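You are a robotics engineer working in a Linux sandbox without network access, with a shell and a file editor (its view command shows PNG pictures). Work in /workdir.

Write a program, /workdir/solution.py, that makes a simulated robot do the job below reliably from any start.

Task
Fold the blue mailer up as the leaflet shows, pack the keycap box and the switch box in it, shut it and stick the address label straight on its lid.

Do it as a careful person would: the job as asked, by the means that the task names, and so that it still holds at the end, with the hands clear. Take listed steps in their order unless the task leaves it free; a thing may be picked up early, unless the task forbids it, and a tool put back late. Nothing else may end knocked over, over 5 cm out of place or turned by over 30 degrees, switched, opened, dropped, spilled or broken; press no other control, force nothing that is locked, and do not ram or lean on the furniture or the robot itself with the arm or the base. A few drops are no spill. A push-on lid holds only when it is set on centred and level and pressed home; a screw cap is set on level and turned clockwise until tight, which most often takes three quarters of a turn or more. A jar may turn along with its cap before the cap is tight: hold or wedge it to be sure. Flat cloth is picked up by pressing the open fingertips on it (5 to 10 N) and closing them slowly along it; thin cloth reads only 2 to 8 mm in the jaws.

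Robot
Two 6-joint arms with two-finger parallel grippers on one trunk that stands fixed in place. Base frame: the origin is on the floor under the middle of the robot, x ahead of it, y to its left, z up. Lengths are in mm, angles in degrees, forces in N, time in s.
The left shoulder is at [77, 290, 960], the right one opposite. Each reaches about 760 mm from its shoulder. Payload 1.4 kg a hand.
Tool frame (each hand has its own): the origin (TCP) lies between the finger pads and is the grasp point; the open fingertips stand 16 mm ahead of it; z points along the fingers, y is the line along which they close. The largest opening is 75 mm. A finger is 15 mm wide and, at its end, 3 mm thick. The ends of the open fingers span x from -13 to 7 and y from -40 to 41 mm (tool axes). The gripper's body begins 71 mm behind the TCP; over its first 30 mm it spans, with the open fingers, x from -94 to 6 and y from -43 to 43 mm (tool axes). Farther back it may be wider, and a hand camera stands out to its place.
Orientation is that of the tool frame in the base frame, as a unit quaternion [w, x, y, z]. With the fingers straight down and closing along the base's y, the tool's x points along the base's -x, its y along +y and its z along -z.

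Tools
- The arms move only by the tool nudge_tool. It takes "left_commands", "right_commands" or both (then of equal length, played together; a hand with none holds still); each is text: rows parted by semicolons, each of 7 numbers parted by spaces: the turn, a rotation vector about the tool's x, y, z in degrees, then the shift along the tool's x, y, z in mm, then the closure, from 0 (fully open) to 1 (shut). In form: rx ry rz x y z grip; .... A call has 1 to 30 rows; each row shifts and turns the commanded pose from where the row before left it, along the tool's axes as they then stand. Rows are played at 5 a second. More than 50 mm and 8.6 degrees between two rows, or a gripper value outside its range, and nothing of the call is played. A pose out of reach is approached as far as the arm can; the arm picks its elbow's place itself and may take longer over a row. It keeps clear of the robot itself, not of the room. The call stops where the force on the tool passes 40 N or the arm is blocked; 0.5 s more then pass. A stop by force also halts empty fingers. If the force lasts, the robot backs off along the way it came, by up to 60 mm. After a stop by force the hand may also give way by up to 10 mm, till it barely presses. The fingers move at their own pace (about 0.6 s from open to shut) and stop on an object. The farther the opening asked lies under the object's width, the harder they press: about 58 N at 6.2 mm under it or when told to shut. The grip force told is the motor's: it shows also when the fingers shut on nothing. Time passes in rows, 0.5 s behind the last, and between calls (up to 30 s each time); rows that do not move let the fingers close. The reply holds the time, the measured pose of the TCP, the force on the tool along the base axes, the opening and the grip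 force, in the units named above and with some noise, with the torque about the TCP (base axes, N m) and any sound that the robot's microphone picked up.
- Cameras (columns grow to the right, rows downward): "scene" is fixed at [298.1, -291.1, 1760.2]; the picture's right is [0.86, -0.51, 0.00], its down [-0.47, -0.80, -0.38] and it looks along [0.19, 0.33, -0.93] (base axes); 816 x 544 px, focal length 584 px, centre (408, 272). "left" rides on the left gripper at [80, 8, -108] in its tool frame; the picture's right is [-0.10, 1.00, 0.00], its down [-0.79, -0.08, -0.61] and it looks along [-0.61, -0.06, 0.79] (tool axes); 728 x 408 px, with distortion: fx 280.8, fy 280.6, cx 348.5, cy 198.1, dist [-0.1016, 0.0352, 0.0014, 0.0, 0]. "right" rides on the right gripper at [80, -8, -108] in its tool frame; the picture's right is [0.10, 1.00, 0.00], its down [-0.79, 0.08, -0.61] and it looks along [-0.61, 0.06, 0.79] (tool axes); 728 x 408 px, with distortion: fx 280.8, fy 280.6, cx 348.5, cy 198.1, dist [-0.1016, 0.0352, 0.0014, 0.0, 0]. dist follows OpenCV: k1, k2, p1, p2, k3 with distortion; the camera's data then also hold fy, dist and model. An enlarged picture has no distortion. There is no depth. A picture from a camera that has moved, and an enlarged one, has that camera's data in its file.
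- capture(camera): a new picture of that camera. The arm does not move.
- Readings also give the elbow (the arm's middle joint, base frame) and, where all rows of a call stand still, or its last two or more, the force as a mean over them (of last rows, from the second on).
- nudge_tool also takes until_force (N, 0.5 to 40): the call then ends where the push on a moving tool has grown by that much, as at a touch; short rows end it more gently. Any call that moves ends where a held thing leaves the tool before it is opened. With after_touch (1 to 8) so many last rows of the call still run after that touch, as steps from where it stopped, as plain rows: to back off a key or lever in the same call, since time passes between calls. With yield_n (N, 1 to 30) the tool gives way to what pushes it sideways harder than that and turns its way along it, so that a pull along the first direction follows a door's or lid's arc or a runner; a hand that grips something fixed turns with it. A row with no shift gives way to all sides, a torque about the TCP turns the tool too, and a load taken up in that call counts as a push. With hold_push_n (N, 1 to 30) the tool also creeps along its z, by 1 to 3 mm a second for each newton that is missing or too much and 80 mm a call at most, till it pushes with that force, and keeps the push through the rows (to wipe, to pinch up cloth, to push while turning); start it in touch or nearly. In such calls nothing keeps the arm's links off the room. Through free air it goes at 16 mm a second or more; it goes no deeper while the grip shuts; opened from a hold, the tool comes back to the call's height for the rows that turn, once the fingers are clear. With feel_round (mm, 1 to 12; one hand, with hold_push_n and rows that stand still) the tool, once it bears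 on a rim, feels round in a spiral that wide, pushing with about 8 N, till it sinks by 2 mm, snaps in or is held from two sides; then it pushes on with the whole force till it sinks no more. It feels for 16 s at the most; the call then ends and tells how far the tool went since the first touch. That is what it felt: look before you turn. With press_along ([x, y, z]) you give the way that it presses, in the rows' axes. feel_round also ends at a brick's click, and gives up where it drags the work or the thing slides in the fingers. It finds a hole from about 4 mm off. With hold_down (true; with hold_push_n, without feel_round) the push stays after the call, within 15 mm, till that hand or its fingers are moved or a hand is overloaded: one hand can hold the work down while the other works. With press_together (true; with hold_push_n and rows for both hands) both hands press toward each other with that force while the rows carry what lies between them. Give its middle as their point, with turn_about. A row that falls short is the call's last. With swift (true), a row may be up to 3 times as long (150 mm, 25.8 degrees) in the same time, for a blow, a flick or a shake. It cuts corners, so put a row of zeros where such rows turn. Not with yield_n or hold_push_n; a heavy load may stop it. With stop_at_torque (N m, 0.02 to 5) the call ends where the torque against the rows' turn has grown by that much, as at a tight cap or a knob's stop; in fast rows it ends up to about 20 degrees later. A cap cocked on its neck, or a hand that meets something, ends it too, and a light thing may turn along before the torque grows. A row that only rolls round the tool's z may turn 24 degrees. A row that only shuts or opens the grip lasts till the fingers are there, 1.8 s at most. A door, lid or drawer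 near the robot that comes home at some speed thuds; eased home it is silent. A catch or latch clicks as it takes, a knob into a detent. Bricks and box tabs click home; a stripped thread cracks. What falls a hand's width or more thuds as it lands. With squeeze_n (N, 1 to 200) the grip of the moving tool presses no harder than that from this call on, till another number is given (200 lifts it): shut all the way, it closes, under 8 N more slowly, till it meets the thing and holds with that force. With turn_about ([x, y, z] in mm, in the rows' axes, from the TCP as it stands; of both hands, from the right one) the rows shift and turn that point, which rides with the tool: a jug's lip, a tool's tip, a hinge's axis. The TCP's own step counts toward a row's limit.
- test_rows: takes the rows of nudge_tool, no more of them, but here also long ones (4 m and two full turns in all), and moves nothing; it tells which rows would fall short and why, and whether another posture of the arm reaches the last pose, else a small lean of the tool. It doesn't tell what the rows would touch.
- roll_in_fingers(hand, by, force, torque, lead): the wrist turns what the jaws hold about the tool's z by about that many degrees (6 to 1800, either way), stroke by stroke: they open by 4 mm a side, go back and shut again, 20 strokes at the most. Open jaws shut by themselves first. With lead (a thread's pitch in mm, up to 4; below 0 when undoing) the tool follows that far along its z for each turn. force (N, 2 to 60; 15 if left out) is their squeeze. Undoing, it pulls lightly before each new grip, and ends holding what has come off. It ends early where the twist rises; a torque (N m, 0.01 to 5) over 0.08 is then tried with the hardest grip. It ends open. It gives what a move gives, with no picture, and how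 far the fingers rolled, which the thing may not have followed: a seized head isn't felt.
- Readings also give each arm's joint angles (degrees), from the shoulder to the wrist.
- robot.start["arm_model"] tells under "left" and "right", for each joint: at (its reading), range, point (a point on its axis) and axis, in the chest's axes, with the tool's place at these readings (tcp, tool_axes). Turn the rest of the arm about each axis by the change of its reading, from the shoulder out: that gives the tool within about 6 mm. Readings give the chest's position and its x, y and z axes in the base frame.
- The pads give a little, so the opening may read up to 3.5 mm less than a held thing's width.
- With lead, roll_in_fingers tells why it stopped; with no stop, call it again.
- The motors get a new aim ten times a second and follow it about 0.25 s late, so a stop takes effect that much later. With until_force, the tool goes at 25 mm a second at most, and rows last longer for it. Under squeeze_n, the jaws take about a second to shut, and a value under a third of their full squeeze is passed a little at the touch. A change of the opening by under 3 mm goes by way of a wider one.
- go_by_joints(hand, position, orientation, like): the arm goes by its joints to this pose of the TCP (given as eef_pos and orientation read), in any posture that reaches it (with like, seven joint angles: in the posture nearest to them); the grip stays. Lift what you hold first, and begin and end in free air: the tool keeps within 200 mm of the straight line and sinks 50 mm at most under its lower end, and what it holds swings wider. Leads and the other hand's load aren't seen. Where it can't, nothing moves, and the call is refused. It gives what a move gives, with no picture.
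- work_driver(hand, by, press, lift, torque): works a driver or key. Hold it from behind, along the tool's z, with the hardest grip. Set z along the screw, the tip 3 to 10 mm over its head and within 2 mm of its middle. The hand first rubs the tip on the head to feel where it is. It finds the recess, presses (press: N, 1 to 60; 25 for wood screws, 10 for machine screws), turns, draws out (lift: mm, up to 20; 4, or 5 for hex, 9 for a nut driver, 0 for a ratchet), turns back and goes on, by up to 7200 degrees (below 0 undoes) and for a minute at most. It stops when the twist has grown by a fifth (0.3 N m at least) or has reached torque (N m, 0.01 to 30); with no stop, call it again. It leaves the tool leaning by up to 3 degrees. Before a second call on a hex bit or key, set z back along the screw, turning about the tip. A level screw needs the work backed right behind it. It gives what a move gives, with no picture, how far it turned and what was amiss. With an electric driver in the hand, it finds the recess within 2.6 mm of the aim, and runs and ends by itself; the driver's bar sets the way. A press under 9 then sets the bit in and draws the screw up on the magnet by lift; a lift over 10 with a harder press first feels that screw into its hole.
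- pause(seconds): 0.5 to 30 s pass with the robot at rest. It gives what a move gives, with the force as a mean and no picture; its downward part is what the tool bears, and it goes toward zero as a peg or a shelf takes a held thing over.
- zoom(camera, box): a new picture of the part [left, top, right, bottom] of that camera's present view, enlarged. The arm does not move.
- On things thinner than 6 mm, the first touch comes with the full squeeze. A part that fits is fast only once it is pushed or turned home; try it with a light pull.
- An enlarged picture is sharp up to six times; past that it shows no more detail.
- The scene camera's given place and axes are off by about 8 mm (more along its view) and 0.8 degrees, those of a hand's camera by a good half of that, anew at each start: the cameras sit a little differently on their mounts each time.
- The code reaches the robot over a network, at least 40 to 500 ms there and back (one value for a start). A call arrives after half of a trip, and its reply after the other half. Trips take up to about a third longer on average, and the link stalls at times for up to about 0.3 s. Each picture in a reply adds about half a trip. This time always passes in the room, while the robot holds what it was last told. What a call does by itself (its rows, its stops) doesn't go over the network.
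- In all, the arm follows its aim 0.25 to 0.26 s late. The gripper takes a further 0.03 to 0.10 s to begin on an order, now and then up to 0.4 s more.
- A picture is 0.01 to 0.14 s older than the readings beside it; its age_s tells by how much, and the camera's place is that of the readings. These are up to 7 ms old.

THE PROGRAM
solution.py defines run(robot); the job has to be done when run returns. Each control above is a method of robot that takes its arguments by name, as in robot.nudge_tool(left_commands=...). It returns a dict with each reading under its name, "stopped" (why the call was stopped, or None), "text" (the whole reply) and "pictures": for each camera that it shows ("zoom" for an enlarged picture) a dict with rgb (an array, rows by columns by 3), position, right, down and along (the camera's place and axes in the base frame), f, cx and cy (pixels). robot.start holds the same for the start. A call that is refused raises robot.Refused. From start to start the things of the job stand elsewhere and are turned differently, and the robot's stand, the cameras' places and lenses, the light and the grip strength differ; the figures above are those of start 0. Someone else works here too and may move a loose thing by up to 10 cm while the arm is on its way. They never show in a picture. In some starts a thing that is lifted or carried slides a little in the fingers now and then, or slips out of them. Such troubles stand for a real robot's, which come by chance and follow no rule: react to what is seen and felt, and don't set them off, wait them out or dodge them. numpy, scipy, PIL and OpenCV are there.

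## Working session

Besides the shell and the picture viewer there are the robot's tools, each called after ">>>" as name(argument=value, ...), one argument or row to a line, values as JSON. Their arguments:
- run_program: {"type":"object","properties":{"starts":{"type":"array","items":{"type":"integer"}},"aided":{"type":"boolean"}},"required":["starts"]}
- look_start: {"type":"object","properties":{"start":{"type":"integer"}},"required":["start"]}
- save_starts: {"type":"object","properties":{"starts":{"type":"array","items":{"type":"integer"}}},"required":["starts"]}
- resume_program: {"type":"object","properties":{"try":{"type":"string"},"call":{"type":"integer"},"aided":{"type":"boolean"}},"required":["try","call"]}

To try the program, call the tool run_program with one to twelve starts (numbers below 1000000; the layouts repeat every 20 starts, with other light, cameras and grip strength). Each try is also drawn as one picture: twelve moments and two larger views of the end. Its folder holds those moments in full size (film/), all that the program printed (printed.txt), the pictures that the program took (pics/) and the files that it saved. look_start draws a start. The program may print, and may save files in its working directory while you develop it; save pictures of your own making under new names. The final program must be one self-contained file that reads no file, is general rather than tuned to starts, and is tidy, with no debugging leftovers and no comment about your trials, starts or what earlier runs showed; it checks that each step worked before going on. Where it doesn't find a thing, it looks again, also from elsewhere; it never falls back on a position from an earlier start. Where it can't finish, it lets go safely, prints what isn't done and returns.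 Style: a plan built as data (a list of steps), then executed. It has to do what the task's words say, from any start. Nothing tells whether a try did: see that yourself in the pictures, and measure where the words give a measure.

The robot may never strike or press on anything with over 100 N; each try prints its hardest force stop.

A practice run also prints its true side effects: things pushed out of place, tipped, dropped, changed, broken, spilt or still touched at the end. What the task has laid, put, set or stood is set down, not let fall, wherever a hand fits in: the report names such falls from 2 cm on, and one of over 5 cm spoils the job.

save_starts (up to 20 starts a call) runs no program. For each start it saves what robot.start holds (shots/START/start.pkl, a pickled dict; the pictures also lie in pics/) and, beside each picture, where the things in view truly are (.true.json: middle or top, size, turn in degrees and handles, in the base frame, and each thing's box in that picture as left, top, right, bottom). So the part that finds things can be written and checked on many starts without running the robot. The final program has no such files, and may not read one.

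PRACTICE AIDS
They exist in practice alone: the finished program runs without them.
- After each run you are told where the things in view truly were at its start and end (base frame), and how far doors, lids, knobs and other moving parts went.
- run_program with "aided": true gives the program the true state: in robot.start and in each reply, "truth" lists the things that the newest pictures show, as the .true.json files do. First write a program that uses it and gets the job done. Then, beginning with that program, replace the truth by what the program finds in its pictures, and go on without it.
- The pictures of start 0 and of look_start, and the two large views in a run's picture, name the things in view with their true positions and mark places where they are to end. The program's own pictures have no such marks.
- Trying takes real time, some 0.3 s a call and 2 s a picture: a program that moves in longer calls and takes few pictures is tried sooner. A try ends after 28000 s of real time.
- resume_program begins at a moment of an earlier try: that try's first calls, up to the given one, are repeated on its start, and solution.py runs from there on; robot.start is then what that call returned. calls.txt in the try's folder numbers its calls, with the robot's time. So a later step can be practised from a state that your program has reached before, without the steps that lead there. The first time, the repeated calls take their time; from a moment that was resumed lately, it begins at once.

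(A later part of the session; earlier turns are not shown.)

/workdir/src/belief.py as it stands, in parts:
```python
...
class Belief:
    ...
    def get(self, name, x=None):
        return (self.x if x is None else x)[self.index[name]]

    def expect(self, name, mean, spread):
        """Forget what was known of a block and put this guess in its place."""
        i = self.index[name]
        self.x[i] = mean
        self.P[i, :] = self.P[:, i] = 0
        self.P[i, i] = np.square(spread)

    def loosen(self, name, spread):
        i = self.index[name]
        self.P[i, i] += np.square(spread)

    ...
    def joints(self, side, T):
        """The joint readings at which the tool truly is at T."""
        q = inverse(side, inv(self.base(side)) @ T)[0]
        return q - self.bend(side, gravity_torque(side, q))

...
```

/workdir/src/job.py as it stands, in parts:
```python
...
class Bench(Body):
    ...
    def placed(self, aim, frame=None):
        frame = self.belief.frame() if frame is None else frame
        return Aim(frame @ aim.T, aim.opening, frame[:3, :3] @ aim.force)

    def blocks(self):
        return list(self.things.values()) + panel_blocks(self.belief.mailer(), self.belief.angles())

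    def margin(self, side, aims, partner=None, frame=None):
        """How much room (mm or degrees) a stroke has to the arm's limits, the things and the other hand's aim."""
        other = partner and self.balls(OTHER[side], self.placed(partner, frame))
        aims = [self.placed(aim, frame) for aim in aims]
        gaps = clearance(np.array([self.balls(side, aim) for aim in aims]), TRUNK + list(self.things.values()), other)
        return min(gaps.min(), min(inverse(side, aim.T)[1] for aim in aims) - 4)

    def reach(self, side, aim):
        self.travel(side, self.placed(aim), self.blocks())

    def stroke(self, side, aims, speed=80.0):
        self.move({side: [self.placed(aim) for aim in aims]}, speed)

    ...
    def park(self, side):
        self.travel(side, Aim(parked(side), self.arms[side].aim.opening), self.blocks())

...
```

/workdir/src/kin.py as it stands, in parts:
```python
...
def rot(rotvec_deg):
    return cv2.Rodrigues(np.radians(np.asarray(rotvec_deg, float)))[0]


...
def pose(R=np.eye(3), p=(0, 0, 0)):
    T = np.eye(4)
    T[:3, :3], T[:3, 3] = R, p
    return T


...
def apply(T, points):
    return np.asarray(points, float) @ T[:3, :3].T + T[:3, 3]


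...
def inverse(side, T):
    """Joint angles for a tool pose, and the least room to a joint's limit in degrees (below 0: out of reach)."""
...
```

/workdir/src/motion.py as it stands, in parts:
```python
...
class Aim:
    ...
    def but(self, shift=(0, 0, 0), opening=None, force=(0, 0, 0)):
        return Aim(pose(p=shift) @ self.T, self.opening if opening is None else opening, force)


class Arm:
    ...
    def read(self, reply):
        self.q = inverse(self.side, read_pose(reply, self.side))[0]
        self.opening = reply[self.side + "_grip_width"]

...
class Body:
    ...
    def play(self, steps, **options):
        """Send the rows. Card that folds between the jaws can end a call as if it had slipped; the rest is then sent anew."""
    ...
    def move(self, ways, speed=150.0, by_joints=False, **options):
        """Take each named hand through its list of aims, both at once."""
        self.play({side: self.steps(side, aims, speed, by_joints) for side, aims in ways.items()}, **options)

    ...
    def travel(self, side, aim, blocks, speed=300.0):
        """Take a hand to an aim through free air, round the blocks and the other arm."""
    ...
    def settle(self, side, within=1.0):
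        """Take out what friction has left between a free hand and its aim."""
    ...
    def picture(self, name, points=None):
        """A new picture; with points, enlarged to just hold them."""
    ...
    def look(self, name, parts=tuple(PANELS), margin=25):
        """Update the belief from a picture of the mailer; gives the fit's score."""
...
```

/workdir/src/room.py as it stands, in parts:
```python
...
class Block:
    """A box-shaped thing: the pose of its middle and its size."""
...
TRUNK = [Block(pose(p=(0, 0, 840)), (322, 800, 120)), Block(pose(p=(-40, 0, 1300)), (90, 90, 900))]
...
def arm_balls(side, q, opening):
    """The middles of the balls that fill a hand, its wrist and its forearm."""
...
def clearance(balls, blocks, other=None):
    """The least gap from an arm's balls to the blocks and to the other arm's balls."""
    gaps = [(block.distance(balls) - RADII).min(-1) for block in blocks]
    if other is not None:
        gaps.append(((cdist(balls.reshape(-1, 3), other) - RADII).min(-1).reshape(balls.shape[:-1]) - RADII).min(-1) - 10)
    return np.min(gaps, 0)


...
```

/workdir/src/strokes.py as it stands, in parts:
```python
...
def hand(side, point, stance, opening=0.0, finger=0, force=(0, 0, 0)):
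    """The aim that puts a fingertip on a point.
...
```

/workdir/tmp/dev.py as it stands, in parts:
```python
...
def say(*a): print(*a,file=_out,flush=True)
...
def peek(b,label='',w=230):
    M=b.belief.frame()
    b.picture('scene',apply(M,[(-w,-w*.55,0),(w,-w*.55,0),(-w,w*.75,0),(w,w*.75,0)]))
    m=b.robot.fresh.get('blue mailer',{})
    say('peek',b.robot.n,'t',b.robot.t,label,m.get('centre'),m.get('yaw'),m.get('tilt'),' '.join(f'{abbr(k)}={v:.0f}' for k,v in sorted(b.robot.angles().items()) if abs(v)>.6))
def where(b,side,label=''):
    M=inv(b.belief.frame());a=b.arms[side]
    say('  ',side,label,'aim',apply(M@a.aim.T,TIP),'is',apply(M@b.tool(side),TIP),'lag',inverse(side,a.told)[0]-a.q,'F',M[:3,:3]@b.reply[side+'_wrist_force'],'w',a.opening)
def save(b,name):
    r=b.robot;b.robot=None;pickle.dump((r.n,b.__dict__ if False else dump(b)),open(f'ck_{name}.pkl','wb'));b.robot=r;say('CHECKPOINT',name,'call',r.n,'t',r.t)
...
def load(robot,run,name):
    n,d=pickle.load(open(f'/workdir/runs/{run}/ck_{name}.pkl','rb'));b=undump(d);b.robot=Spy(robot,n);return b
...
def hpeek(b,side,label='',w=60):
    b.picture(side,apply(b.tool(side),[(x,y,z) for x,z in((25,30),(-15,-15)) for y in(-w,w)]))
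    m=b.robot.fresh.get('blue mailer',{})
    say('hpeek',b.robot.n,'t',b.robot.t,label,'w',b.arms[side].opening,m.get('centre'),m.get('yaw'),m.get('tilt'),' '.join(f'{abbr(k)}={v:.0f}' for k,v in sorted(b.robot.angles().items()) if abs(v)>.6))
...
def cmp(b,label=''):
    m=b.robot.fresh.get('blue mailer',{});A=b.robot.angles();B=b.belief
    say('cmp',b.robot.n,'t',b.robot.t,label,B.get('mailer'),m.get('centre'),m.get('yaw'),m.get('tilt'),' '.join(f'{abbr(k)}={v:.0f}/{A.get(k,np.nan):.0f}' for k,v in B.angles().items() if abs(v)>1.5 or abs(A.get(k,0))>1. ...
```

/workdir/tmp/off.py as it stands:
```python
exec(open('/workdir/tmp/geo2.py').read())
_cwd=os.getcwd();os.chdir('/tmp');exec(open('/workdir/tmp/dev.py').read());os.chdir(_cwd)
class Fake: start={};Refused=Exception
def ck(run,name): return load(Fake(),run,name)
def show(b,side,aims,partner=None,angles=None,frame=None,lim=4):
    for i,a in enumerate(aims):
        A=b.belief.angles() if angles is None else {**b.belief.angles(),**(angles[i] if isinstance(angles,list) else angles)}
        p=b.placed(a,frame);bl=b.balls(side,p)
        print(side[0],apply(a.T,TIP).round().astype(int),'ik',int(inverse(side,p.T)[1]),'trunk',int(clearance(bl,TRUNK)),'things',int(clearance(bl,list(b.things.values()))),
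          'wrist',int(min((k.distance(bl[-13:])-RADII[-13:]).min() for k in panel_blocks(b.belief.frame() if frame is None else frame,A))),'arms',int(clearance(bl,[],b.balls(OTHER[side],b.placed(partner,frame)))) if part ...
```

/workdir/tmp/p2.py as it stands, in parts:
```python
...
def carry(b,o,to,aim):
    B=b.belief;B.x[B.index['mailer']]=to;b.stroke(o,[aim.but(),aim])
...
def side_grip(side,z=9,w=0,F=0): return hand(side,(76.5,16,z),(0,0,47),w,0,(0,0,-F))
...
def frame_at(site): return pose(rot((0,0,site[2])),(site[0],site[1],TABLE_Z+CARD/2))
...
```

>>> resume_program(
  try="067_start10",
  call=315,
  aided=true,
)

```text
start 10: the program ran to its end; ended at 634 s after 32 calls; force stops 0; side effects: post box right side is still touched; post box right inner is still touched; post box left side is still touched; post box left inner is still touched; post box front is still touched; picture: runs/068_start10/film.png
truly, at the start (base frame, mm): blue mailer middle [302.0, 50.0, 741.0], turned -88.0 degrees; keycap box middle [575.0, 260.0, 748.0], turned -105.0 degrees; blue mailer inside top [306.0, 50.0, 743.0], turned -88.0 degrees; switch box middle [386.0, -183.0, 748.0], turned -41.0 degrees; address label middle [466.0, -133.0, 815.0], turned -86.0 degrees; blue mailer left back ear middle [377.0, 151.0, 741.0], turned to 0.0 degrees (shut 90.0, open 0.0); blue mailer left wall top middle [298.0, 191.0, 741.0], turned to -0.0 degrees (shut 90.0, open 0.0); blue mailer left outer wall middle [299.0, 159.0, 741.0], turned to -0.0 degrees (shut 90.0, open 0.0); blue mailer left inner wall middle [297.0, 222.0, 741.0], turned to -0.0 degrees (shut 90.0, open 0.0); blue mailer right inner wall middle [307.0, -121.0, 741.0], turned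 to -0.0 degrees (shut 90.0, open 0.0); blue mailer right wall top middle [306.0, -90.0, 741.0], turned to -0.0 degrees (shut 90.0, open 0.0); label feeder middle [509.0, -130.0, 777.0], turned -86.0 degrees; blue mailer left lid wing middle [456.0, 145.0, 741.0], turned to 0.0 degrees (shut 90.0, open 0.0); blue mailer right outer wall middle [305.0, -59.0, 741.0], turned to -0.0 degrees (shut 90.0, open 0.0); blue mailer right back ear middle [383.0, -46.0, 741.0], turned to 0.0 degrees (shut 90.0, open 0.0); blue mailer left front ear middle [222.0, 147.0, 741.0], turned to -0.0 degrees (shut 90.0, open 0.0)
truly, at the end (base frame, mm): blue mailer middle [441.0, 164.0, 741.0], turned -104.0 degrees; keycap box middle [575.0, 260.0, 748.0], turned -105.0 degrees; blue mailer inside top [445.0, 163.0, 743.0], turned -104.0 degrees; switch box middle [386.0, -183.0, 748.0], turned -41.0 degrees; address label middle [466.0, -133.0, 815.0], turned -86.0 degrees; blue mailer left outer wall middle [460.0, 242.0, 770.0], turned to 90.2 degrees (shut 90.0, open 0.0); blue mailer left inner wall middle [459.0, 236.0, 772.0], turned to 99.9 degrees (shut 90.0, open 0.0); blue mailer right outer wall middle [421.0, 86.0, 770.0], turned to 89.6 degrees (shut 90.0, open 0.0); blue mailer right front ear middle [391.0, 97.0, 771.0], turned to 89.5 degrees (shut 90.0, open 0.0); blue mailer left front ear middle [428.0, 247.0, 771.0], turned to 89.7 degrees (shut 90.0, open 0.0); blue mailer right wall top middle [422.0, 89.0, 799.0], turned to 82.1 degrees (shut 90.0, open 0.0); blue mailer left wall top middle [459.0, 238.0, 799.0], turned to 80.6 degrees (shut 90.0, open 0.0); blue mailer front wall middle [388.0, 177.0, 769.0], turned to 82.2 degrees (shut 90.0, open 0.0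); blue mailer back wall middle [490.0, 152.0, 770.0], turned to 89.1 degrees (shut 90.0, open 0.0); blue mailer right lid wing middle [469.0, 65.0, 848.0], turned to -0.4 degrees (shut 90.0, open 0.0); blue mailer left lid wing middle [513.0, 238.0, 848.0], turned to -1.3 degrees (shut 90.0, open 0.0)
truly, parts that move: blue mailer left back ear turns from 90 (shut) to 0 (open) degrees: 0 at the start, 0 to 89.8 on the way, 89.5 at the end; blue mailer left wall top turns from 90 (shut) to 0 (open) degrees: -0 at the start, -0 to 81.3 on the way, 80.6 at the end; blue mailer left outer wall turns from 90 (shut) to 0 (open) degrees: -0 at the start, -0 to 90.4 on the way, 90.2 at the end; blue mailer left inner wall turns from 90 (shut) to 0 (open) degrees: -0 at the start, -0 to 99.9 on the way, 99.9 at the end; blue mailer right inner wall turns from 90 (shut) to 0 (open) degrees: -0 at the start, -0 to 110.6 on the way, 98.2 at the end; blue mailer right wall top turns from 90 (shut) to 0 (open) degrees: -0 at the start, -0 to 86.9 on the way, 82.1 at the end; blue mailer left lid wing turns from 90 (shut) to 0 (open) degrees: 0 at the start, -1.5 to 0 on the way, -1.3 at the end; blue mailer right outer wall turns from 90 (shut) to 0 (open) degrees: -0 at the start, -0 to 90.1 on the way, 89.6 at the end
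```

```bash
cd /workdir && ./last 12 4 400 | sed 's/LBE=.* LT=8.//'
```

```text
runs/068_start10
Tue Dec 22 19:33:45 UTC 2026
site [410.  180.  -97.5] 18
cmp 317 t 582.8  [420.4 182.2 -96.6] [417.0, 184.0, 741.0] -97.0 0 front=82/82 back=92/91 lid=2/nan tuck=7/nan LFE=90/90 /81 LI=100/100 RFE=57/57 RBE=90/80
hpeek 320 t 588.3 half w 46.4 [417.0, 184.0, 741.0] -97.0 0 back=91 front=82  RBE=80 RFE=57 RI=1 RT=1
   right  aim [102.  -56.8  22.8] is [102.1 -56.9  22. ] lag [-0.2  0.5 -0.1 -0.  -0.4 -0.4] F [ 3.6 -3.7  1.7] w 46.4
hpeek 322 t 591.1 round w 46.0 [417.0, 184.0, 741.0] -97.0 0 back=91 front=82  LW=-1 RBE=80 RFE=131 RT=1
   right  aim [ 52.  -59.7  22.4] is [ 58.2 -53.4  19.3] lag [ 0.8  0.6 -0.4 -1.2 -0.6  0.4] F [ 7.  -1.3  1.7] w 46.0
hpeek 324 t 593.9 pinched w 18.6 [417.0, 184.0, 741.0] -97.0 0 back=91 front=82  LW=-1 RBE=80 RFE=156 RT=1
hpeek 326 t 596.3 off w 27.5 [418.0, 184.0, 741.0] -96.0 0 back=91 front=82  LW=-1 RBE=80 RFE=87
CHECKPOINT e call 327 t 602.6
site [ 425.  165. -105.] 18
cmp 329 t 604.3  [ 432.9  165.  -105. ] [429.0, 164.0, 742.0] -105.0 0 front=82/82 back=92/91 lid=2/nan tuck=7/nan LFE=90/90 /81 LI=100/100 RFE=92/nan RBE=90/80
hpeek 333 t 611.0 under w 0.0 [439.0, 161.0, 759.0] -106.0 10 back=91 front=82 LFE=90 LI=100 LO=90 LT=81 LW=-1 lid=1 RFE=87 RI=1 RT=1
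hpeek 336 t 616.2 up w 0.0 [439.0, 161.0, 742.0] -105.0 0 back=89 front=82 LFE=90 LI=100 LO=90 LT=81 RBE=87 RFE=87 RI=6 RO=69 RT=7
CHECKPOINT u call 336 t 616.2
hpeek 338 t 623.5 low w 22.2 [440.0, 162.0, 741.0] -105.0 0 back=89 front=83 LFE=90 LI=100 LO=90 LT=81 RBE=90 RFE=90 RI=73 RO=90 RT=87
   right  aim [72.5 16.  21. ] is [68.8 11.2 25.5] lag [-0.4  0.9  0.7 -1.9  0.4 -0.4] F [ 6.5 -2.   3. ] w 22.2
peek 340 t 626.1 squeezed [441.0, 164.0, 741.0] -104.0 0 back=89 front=83 LFE=90 LI=100 LO=90 LT=81 RBE=90 RFE=90 RI=111 RO=90 RT=70
8.3
hpeek 343 t 628.9 (15, 3) w 9.1 [441.0, 164.0, 741.0] -104.0 0 back=89 front=83 LFE=90 LI=100 LO=90 LT=81 LW=-1 RBE=90 RFE=90 RI=110 RO=90 RT=70
   right  aim [76.5 16.  15. ] is [73.7 12.1 24.9] lag [-0.6  3.   1.4 -0.7 -1.5  0. ] F [ 1.6 -2.5  8.7] w 9.1
   ! 344 nudge_tool ['heard: click']
hpeek 345 t 630.9 (10, 8) w 9.4 [441.0, 164.0, 741.0] -104.0 0 back=89 front=82 LFE=90 LI=100 LO=90 LT=81 LW=-1 RBE=90 RFE=90 RI=100 RO=90 RT=80
   right  aim [76.5 16.  10. ] is [73.5 11.3 21.9] lag [-0.7  5.   2.6  0.4 -4.   0.3] F [-0.7 -2.5 14.5] w 9.4
hpeek 347 t 633.2 (9, 13) w 9.5 [441.0, 164.0, 741.0] -104.0 0 back=89 front=82 LFE=90 LI=100 LO=90 LT=81 LW=-1 RBE=89 RFE=90 RI=98 RO=90 RT=82
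   right  aim [76.5 16.   9. ] is [74.2 10.5  9. ] lag [-0.4  5.7  3.1  3.2 -5.5  0.1] F [ 0.1 -0.8 15. ] w 9.5
heard: click
CHECKPOINT sr call 347 t 633.2
```

```bash
cd /workdir && cat > tmp/t.py <<'E'
exec(open('/workdir/tmp/off.py').read());import json
for s in range(20):
    T={}
    for c in('scene','left','right'):
        for t in json.load(open(f'/workdir/shots/{s}/pics/000_{c}.true.json'))['things']: T[t['name']]=t
    F=lambda t,z:pose(rot((0,0,t['yaw'])),(*t['centre'][:2],z))
    fd=[Block(F(T['label feeder'],777),T['label feeder']['size'])] if 'label feeder' in T else []
    def m(side,a,M):
        q,k=inverse(side,M@a.T);return int(min(k-4,clearance(arm_balls(side,q,a.opening),TRUNK+fd)))
    out=[s]
    for n,side in(('keycap box',L),('switch box',R)):
        if n not in T: out.append('-');continue
        t=T[n];out.append((*np.int32(t['centre'][:2]).tolist(),int(t['yaw'])));out.append([max(m(side,hand(R,(0,0,7),(az,0,l),70),F(t,740)) for az in(0,180)) for l in(20,35,45)])
    if 'address label' in T:
        t=T['address label'];out.append((*np.int32(t['centre'][:2]).tolist(),int(t['yaw'])))
        out.append([m(R,hand(R,(0,-34,0),st,20),F(t,815)) for st in((90,-60,0),(90,-60,45),(90,-85,45),(270,85,-45),(270,60,-40))])
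    print(*out)
print(T['address label'],T['label feeder'],T['keycap box'])
E
python3 tmp/t.py
```

```text
0 (621, 276, -135) [2, 36, 49] (464, -206, -98) [64, 46, 36] (580, -156, -110) [38, 20, -16, -12, 10]
1 (474, 331, 14) [31, 24, 18] (236, -167, -58) [-46, -44, -30] (356, -173, -61) [-22, -45, -56, -2, 16]
2 (356, 335, 178) [29, 18, 9] (217, -183, 100) [-43, -49, -48] (354, -130, -121) [8, -35, -105, -102, -50]
3 (572, 274, 71) [42, 66, 62] (284, -122, 158) [30, 16, 9] (489, -210, -68) [12, -25, 0, 1, 18]
4 (476, 233, -90) [65, 46, 36] (267, -240, -54) [-10, -26, -19] (514, -192, -79) [22, 10, -21, -1, 26]
5 (578, 202, -137) [31, 54, 54] (422, -321, -163) [42, 35, 30] (590, -292, -96) [33, 19, -11, 4, 33]
6 (584, 268, 54) [33, 57, 57] (441, -108, -34) [63, 51, 42] (535, -73, -88) [47, 21, -19, -9, 18]
7 (550, 369, 58) [46, 59, 52] (297, -141, 44) [30, 19, 10] (437, -98, -118) [24, -14, -39, -44, -20]
8 (542, 237, 1) [30, 24, 19] (243, -206, -69) [-49, -44, -33] (375, -178, -120) [16, -29, -100, -102, -54]
9 (559, 189, 117) [38, 59, 52] (251, -333, 101) [-47, -44, -30] (383, -243, -101) [4, -31, -108, -58, -37]
10 (575, 260, -105) [41, 66, 62] (386, -183, -41) [5, 21, 22] (466, -133, -86) [16, 9, -41, -24, 12]
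11 (489, 293, -103) [66, 48, 38] (364, -211, 130) [15, 22, 14] (470, -178, -93) [16, 6, -45, -27, 12]
12 (702, 215, -111) [-72, -19, 25] (477, -209, 69) [49, 53, 44] (623, -270, -67) [11, -38, -12, -1, 13]
13 (516, 125, 123) [44, 53, 44] (297, -249, 137) [20, 8, 2] (456, -246, -74) [2, -26, -5, 0, 12]
14 (431, 308, 47) [54, 42, 36] (290, -191, -15) [25, 17, 14] (412, -159, -85) [0, -16, -61, -36, 13]
15 (425, 252, 174) [22, 13, 5] (215, -161, 30) [-23, -10, -2] (431, -185, -96) [17, -20, -61, -41, 2]
16 (628, 242, -110) [4, 45, 60] (400, -291, 157) [46, 40, 35] (600, -189, -68) [19, -10, 9, 7, 20]
17 (557, 157, 163) [12, 4, -16] (278, -253, 6) [24, 10, -1] (465, -260, -75) [5, -29, 0, 0, 12]
18 (460, 270, -4) [21, 12, 5] (276, -189, -133) [7, -6, -12] (519, -200, -73) [21, -4, -11, 8, 21]
19 (495, 354, -173) [21, 13, 6] (224, -182, 13) [-5, 0, 4] (410, -171, -92) [6, -26, -73, -44, -2]Traceback (most recent call last):
  File "/workdir/tmp/t.py", line 18, in <module>
    print(T['address label'],T['label feeder'],T['keycap box'])
                             ~^^^^^^^^^^^^^^^^
KeyError: 'label feeder'
```

```bash
cd /workdir && cat > tmp/p3.py <<'E'

def leave_side(b,side):
    b.stroke(side,[side_grip(side,12),side_grip(side,14,30),side_grip(side,80,30).but((0,-25,0))],120)
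def pack(b,side,name,lean):
    t=b.robot.truth[name];F=frame_at((*t['centre'][:2],t['yaw']));w=t['size'][0];del b.things[name]
    a=max((hand(R,(0,2,6),(az,0,lean),70) for az in(0,180)),key=lambda a:b.margin(side,[a],None,F));a=b.placed(a,F)
    b.travel(side,a.but((0,0,45)),b.blocks());b.move({side:[a]},100);b.settle(side);hpeek(b,side,'at',80)
    b.play({side:[(a.but(opening=0),b.belief.joints(side,a.T))]*6},squeeze_n=14);b.move({side:[a.but((0,0,70),0)]});hpeek(b,side,'up',80)
    p=hand(side,(26,1,8),(0,0,33));b.reach(side,p.but((0,-8,85)));b.stroke(side,[p.but((0,-2,50)),p.but((0,0,4)),p.but(force=(0,0,-4))],80);hpeek(b,side,'down',80);where(b,side)
    b.stroke(side,[p.but(),p.but(opening=w+9),p.but((0,-5,75),w+9)],150);hpeek(b,side,'out',120);say(b.robot.fresh.get(name))
E
cat > tmp/e29.py <<'E'

def run(robot):
    b=load(robot,'068_start10','sr');B=b.belief
    import json
    for t in json.load(open('/workdir/shots/10/pics/000_scene.true.json'))['things']: b.robot.truth.setdefault(t['name'],t)
    for k,v in {'back':89,'lid':0,'right outer':90,'right top':80,'right inner':100,'right front ear':90}.items(): B.expect(k,v,1)
    g=side_grip(L,11,0,5);leave_side(b,R);b.park(R);carry(b,L,(375,100,-90),g);leave_side(b,L);b.park(L);B.loosen('mailer',(8,8,3));b.look('scene');cmp(b)
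    pack(b,L,'keycap box',35);b.park(L);pack(b,R,'switch box',30);b.park(R);peek(b,'',130);save(b,'p')
    t=b.robot.truth['address label'];F=pose(rot((0,0,t['yaw'])),t['centre'])
    for p,st in(((0,-60,15),(90,-55,10)),((20,-70,0),(90,-50,45))):
        b.travel(R,b.placed(hand(R,p,st,30),F),b.blocks());b.picture(R,apply(F,[(x,y,0) for x in(-45,45) for y in(-60,50)]))
E
./mk tmp/p1.py tmp/p2.py tmp/p3.py tmp/e29.py
```

```text
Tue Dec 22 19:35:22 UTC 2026
```

>>> resume_program(
  try="068_start10",
  call=347,
  aided=true,
)

```text
start 10: the program ran to its end; ended at 705 s after 39 calls; force stops 0; side effects: none; picture: runs/069_start10/film.png
truly, at the start (base frame, mm): blue mailer middle [302.0, 50.0, 741.0], turned -88.0 degrees; keycap box middle [575.0, 260.0, 748.0], turned -105.0 degrees; blue mailer inside top [306.0, 50.0, 743.0], turned -88.0 degrees; switch box middle [386.0, -183.0, 748.0], turned -41.0 degrees; address label middle [466.0, -133.0, 815.0], turned -86.0 degrees; blue mailer left back ear middle [377.0, 151.0, 741.0], turned to 0.0 degrees (shut 90.0, open 0.0); blue mailer left wall top middle [298.0, 191.0, 741.0], turned to -0.0 degrees (shut 90.0, open 0.0); blue mailer left outer wall middle [299.0, 159.0, 741.0], turned to -0.0 degrees (shut 90.0, open 0.0); blue mailer left inner wall middle [297.0, 222.0, 741.0], turned to -0.0 degrees (shut 90.0, open 0.0); blue mailer right inner wall middle [307.0, -121.0, 741.0], turned to -0.0 degrees (shut 90.0, open 0.0); blue mailer right wall top middle [306.0, -90.0, 741.0], turned to -0.0 degrees (shut 90.0, open 0.0); label feeder middle [509.0, -130.0, 777.0], turned -86.0 degrees; blue mailer left lid wing middle [456.0, 145.0, 741.0], turned to 0.0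 degrees (shut 90.0, open 0.0); blue mailer right outer wall middle [305.0, -59.0, 741.0], turned to -0.0 degrees (shut 90.0, open 0.0); blue mailer right back ear middle [383.0, -46.0, 741.0], turned to 0.0 degrees (shut 90.0, open 0.0); blue mailer left front ear middle [222.0, 147.0, 741.0], turned to -0.0 degrees (shut 90.0, open 0.0)
truly, at the end (base frame, mm): blue mailer middle [375.0, 99.0, 741.0], turned -92.0 degrees; keycap box middle [533.0, 189.0, 748.0], turned -105.0 degrees; blue mailer inside top [379.0, 99.0, 743.0], turned -92.0 degrees; switch box middle [383.0, 72.0, 751.0], turned -89.0 degrees; address label middle [466.0, -133.0, 815.0], turned -86.0 degrees; label feeder middle [509.0, -130.0, 777.0], turned -86.0 degrees; blue mailer right lid wing middle [424.0, 7.0, 848.0], turned to -0.4 degrees (shut 90.0, open 0.0); blue mailer right wall top middle [372.0, 22.0, 799.0], turned to 81.3 degrees (shut 90.0, open 0.0); blue mailer right outer wall middle [372.0, 18.0, 770.0], turned to 89.5 degrees (shut 90.0, open 0.0); blue mailer right inner wall middle [372.0, 25.0, 772.0], turned to 97.9 degrees (shut 90.0, open 0.0); chip heat sink middle [495.0, -395.0, 748.0], turned -90.0 degrees; green plug middle [247.0, 488.0, 748.0], turned 90.0 degrees; yellow plug middle [295.0, 488.0, 748.0], turned 90.0 degrees; blue mailer lid middle [427.0, 97.0, 847.0], turned to -0.0 degrees (shut 90.0, open 0.0); blue mailer back wall middle [426.0, 97.0, 770.0], turned to 89.1 degrees (shut 90.0, open 0.0); red plug middle [343.0, 464.0, 748.0], turned 90.0 degrees
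truly, parts that move: blue mailer left back ear turns from 90 (shut) to 0 (open) degrees: 0 at the start, 0 to 89.4 on the way, 89.4 at the end; blue mailer left wall top turns from 90 (shut) to 0 (open) degrees: -0 at the start, -0 to 81.2 on the way, 79.4 at the end; blue mailer left outer wall turns from 90 (shut) to 0 (open) degrees: -0 at the start, -0 to 90.3 on the way, 89.6 at the end; blue mailer left inner wall turns from 90 (shut) to 0 (open) degrees: -0 at the start, -0 to 100.1 on the way, 99.8 at the end; blue mailer right inner wall turns from 90 (shut) to 0 (open) degrees: -0 at the start, -0 to 110.6 on the way, 97.9 at the end; blue mailer right wall top turns from 90 (shut) to 0 (open) degrees: -0 at the start, -0 to 86.9 on the way, 81.3 at the end; blue mailer left lid wing turns from 90 (shut) to 0 (open) degrees: 0 at the start, -1.4 to 0 on the way, -1.3 at the end; blue mailer right outer wall turns from 90 (shut) to 0 (open) degrees: -0 at the start, -0 to 90.1 on the way, 89.5 at the end
```

```bash
cd /workdir && ./last 12 4 400 | sed 's/ [LR]\(BE\|FE\|I\|O\|T\)=[0-9/na]*//g'
```

```text
runs/069_start10
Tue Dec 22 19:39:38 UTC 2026
cmp 353 t 647.0  [385.7 102.4 -89.8] [381.0, 101.0, 741.0] -90.0 0 front=82/82 back=91/nan tuck=7/7
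hpeek 359 t 654.8 at w 69.9 [381.0, 101.0, 741.0] -90.0 0 back=89 front=82 LW=-1 lid=1 tuck=7
hpeek 362 t 660.9 up w 0.1 [381.0, 101.0, 741.0] -90.0 0 back=89 front=82 LW=-1 lid=1 tuck=7
hpeek 365 t 667.4 down w 0.1 [381.0, 101.0, 741.0] -90.0 0 back=89 front=82 lid=1
   left  aim [-26.   1.   8.] is [-32.3  -6.7   3.5] lag [ 0.1  1.6  0.3  0.8 -0.5  0.1] F [-0.2 -2.4  8.5] w 0.1
hpeek 367 t 670.8 out w 54.9 [377.0, 105.0, 741.0] -95.0 0 back=89 front=82 LW=-1 lid=1 tuck=7
{'name': 'keycap box', 'centre': [533.0, 189.0, 748.0], 'size': [46.0, 86.0, 17.0], 'yaw': -105.0, 'tilt': 0, 'foot_top_z': [740.0, 757.0]}
hpeek 372 t 678.9 at w 70.7 [377.0, 105.0, 741.0] -95.0 0 back=89 front=82
hpeek 375 t 685.0 up w 41.5 [377.0, 105.0, 741.0] -95.0 0 back=89 front=82 lid=1
hpeek 378 t 690.8 down w 41.3 [377.0, 103.0, 741.0] -94.0 0 back=89 front=82 lid=1
   right  aim [26.  1.  8.] is [27.6 -2.3  7.8] lag [-0.2  2.3  1.4 -0.1 -0.7 -0.1] F [ 0.9 -0.7  7.4] w 41.3
hpeek 380 t 693.9 out w 51.7 [375.0, 99.0, 741.0] -92.0 0 back=89 front=82 tuck=7
{'name': 'switch box', 'centre': [383.0, 72.0, 751.0], 'size': [42.0, 76.0, 17.0], 'yaw': -89.0, 'tilt': 0, 'foot_top_z': [743.0, 760.0]}
peek 382 t 697.8  [375.0, 99.0, 741.0] -92.0 0 back=89 front=82 LW=-1 tuck=7
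CHECKPOINT p call 382 t 697.8
```

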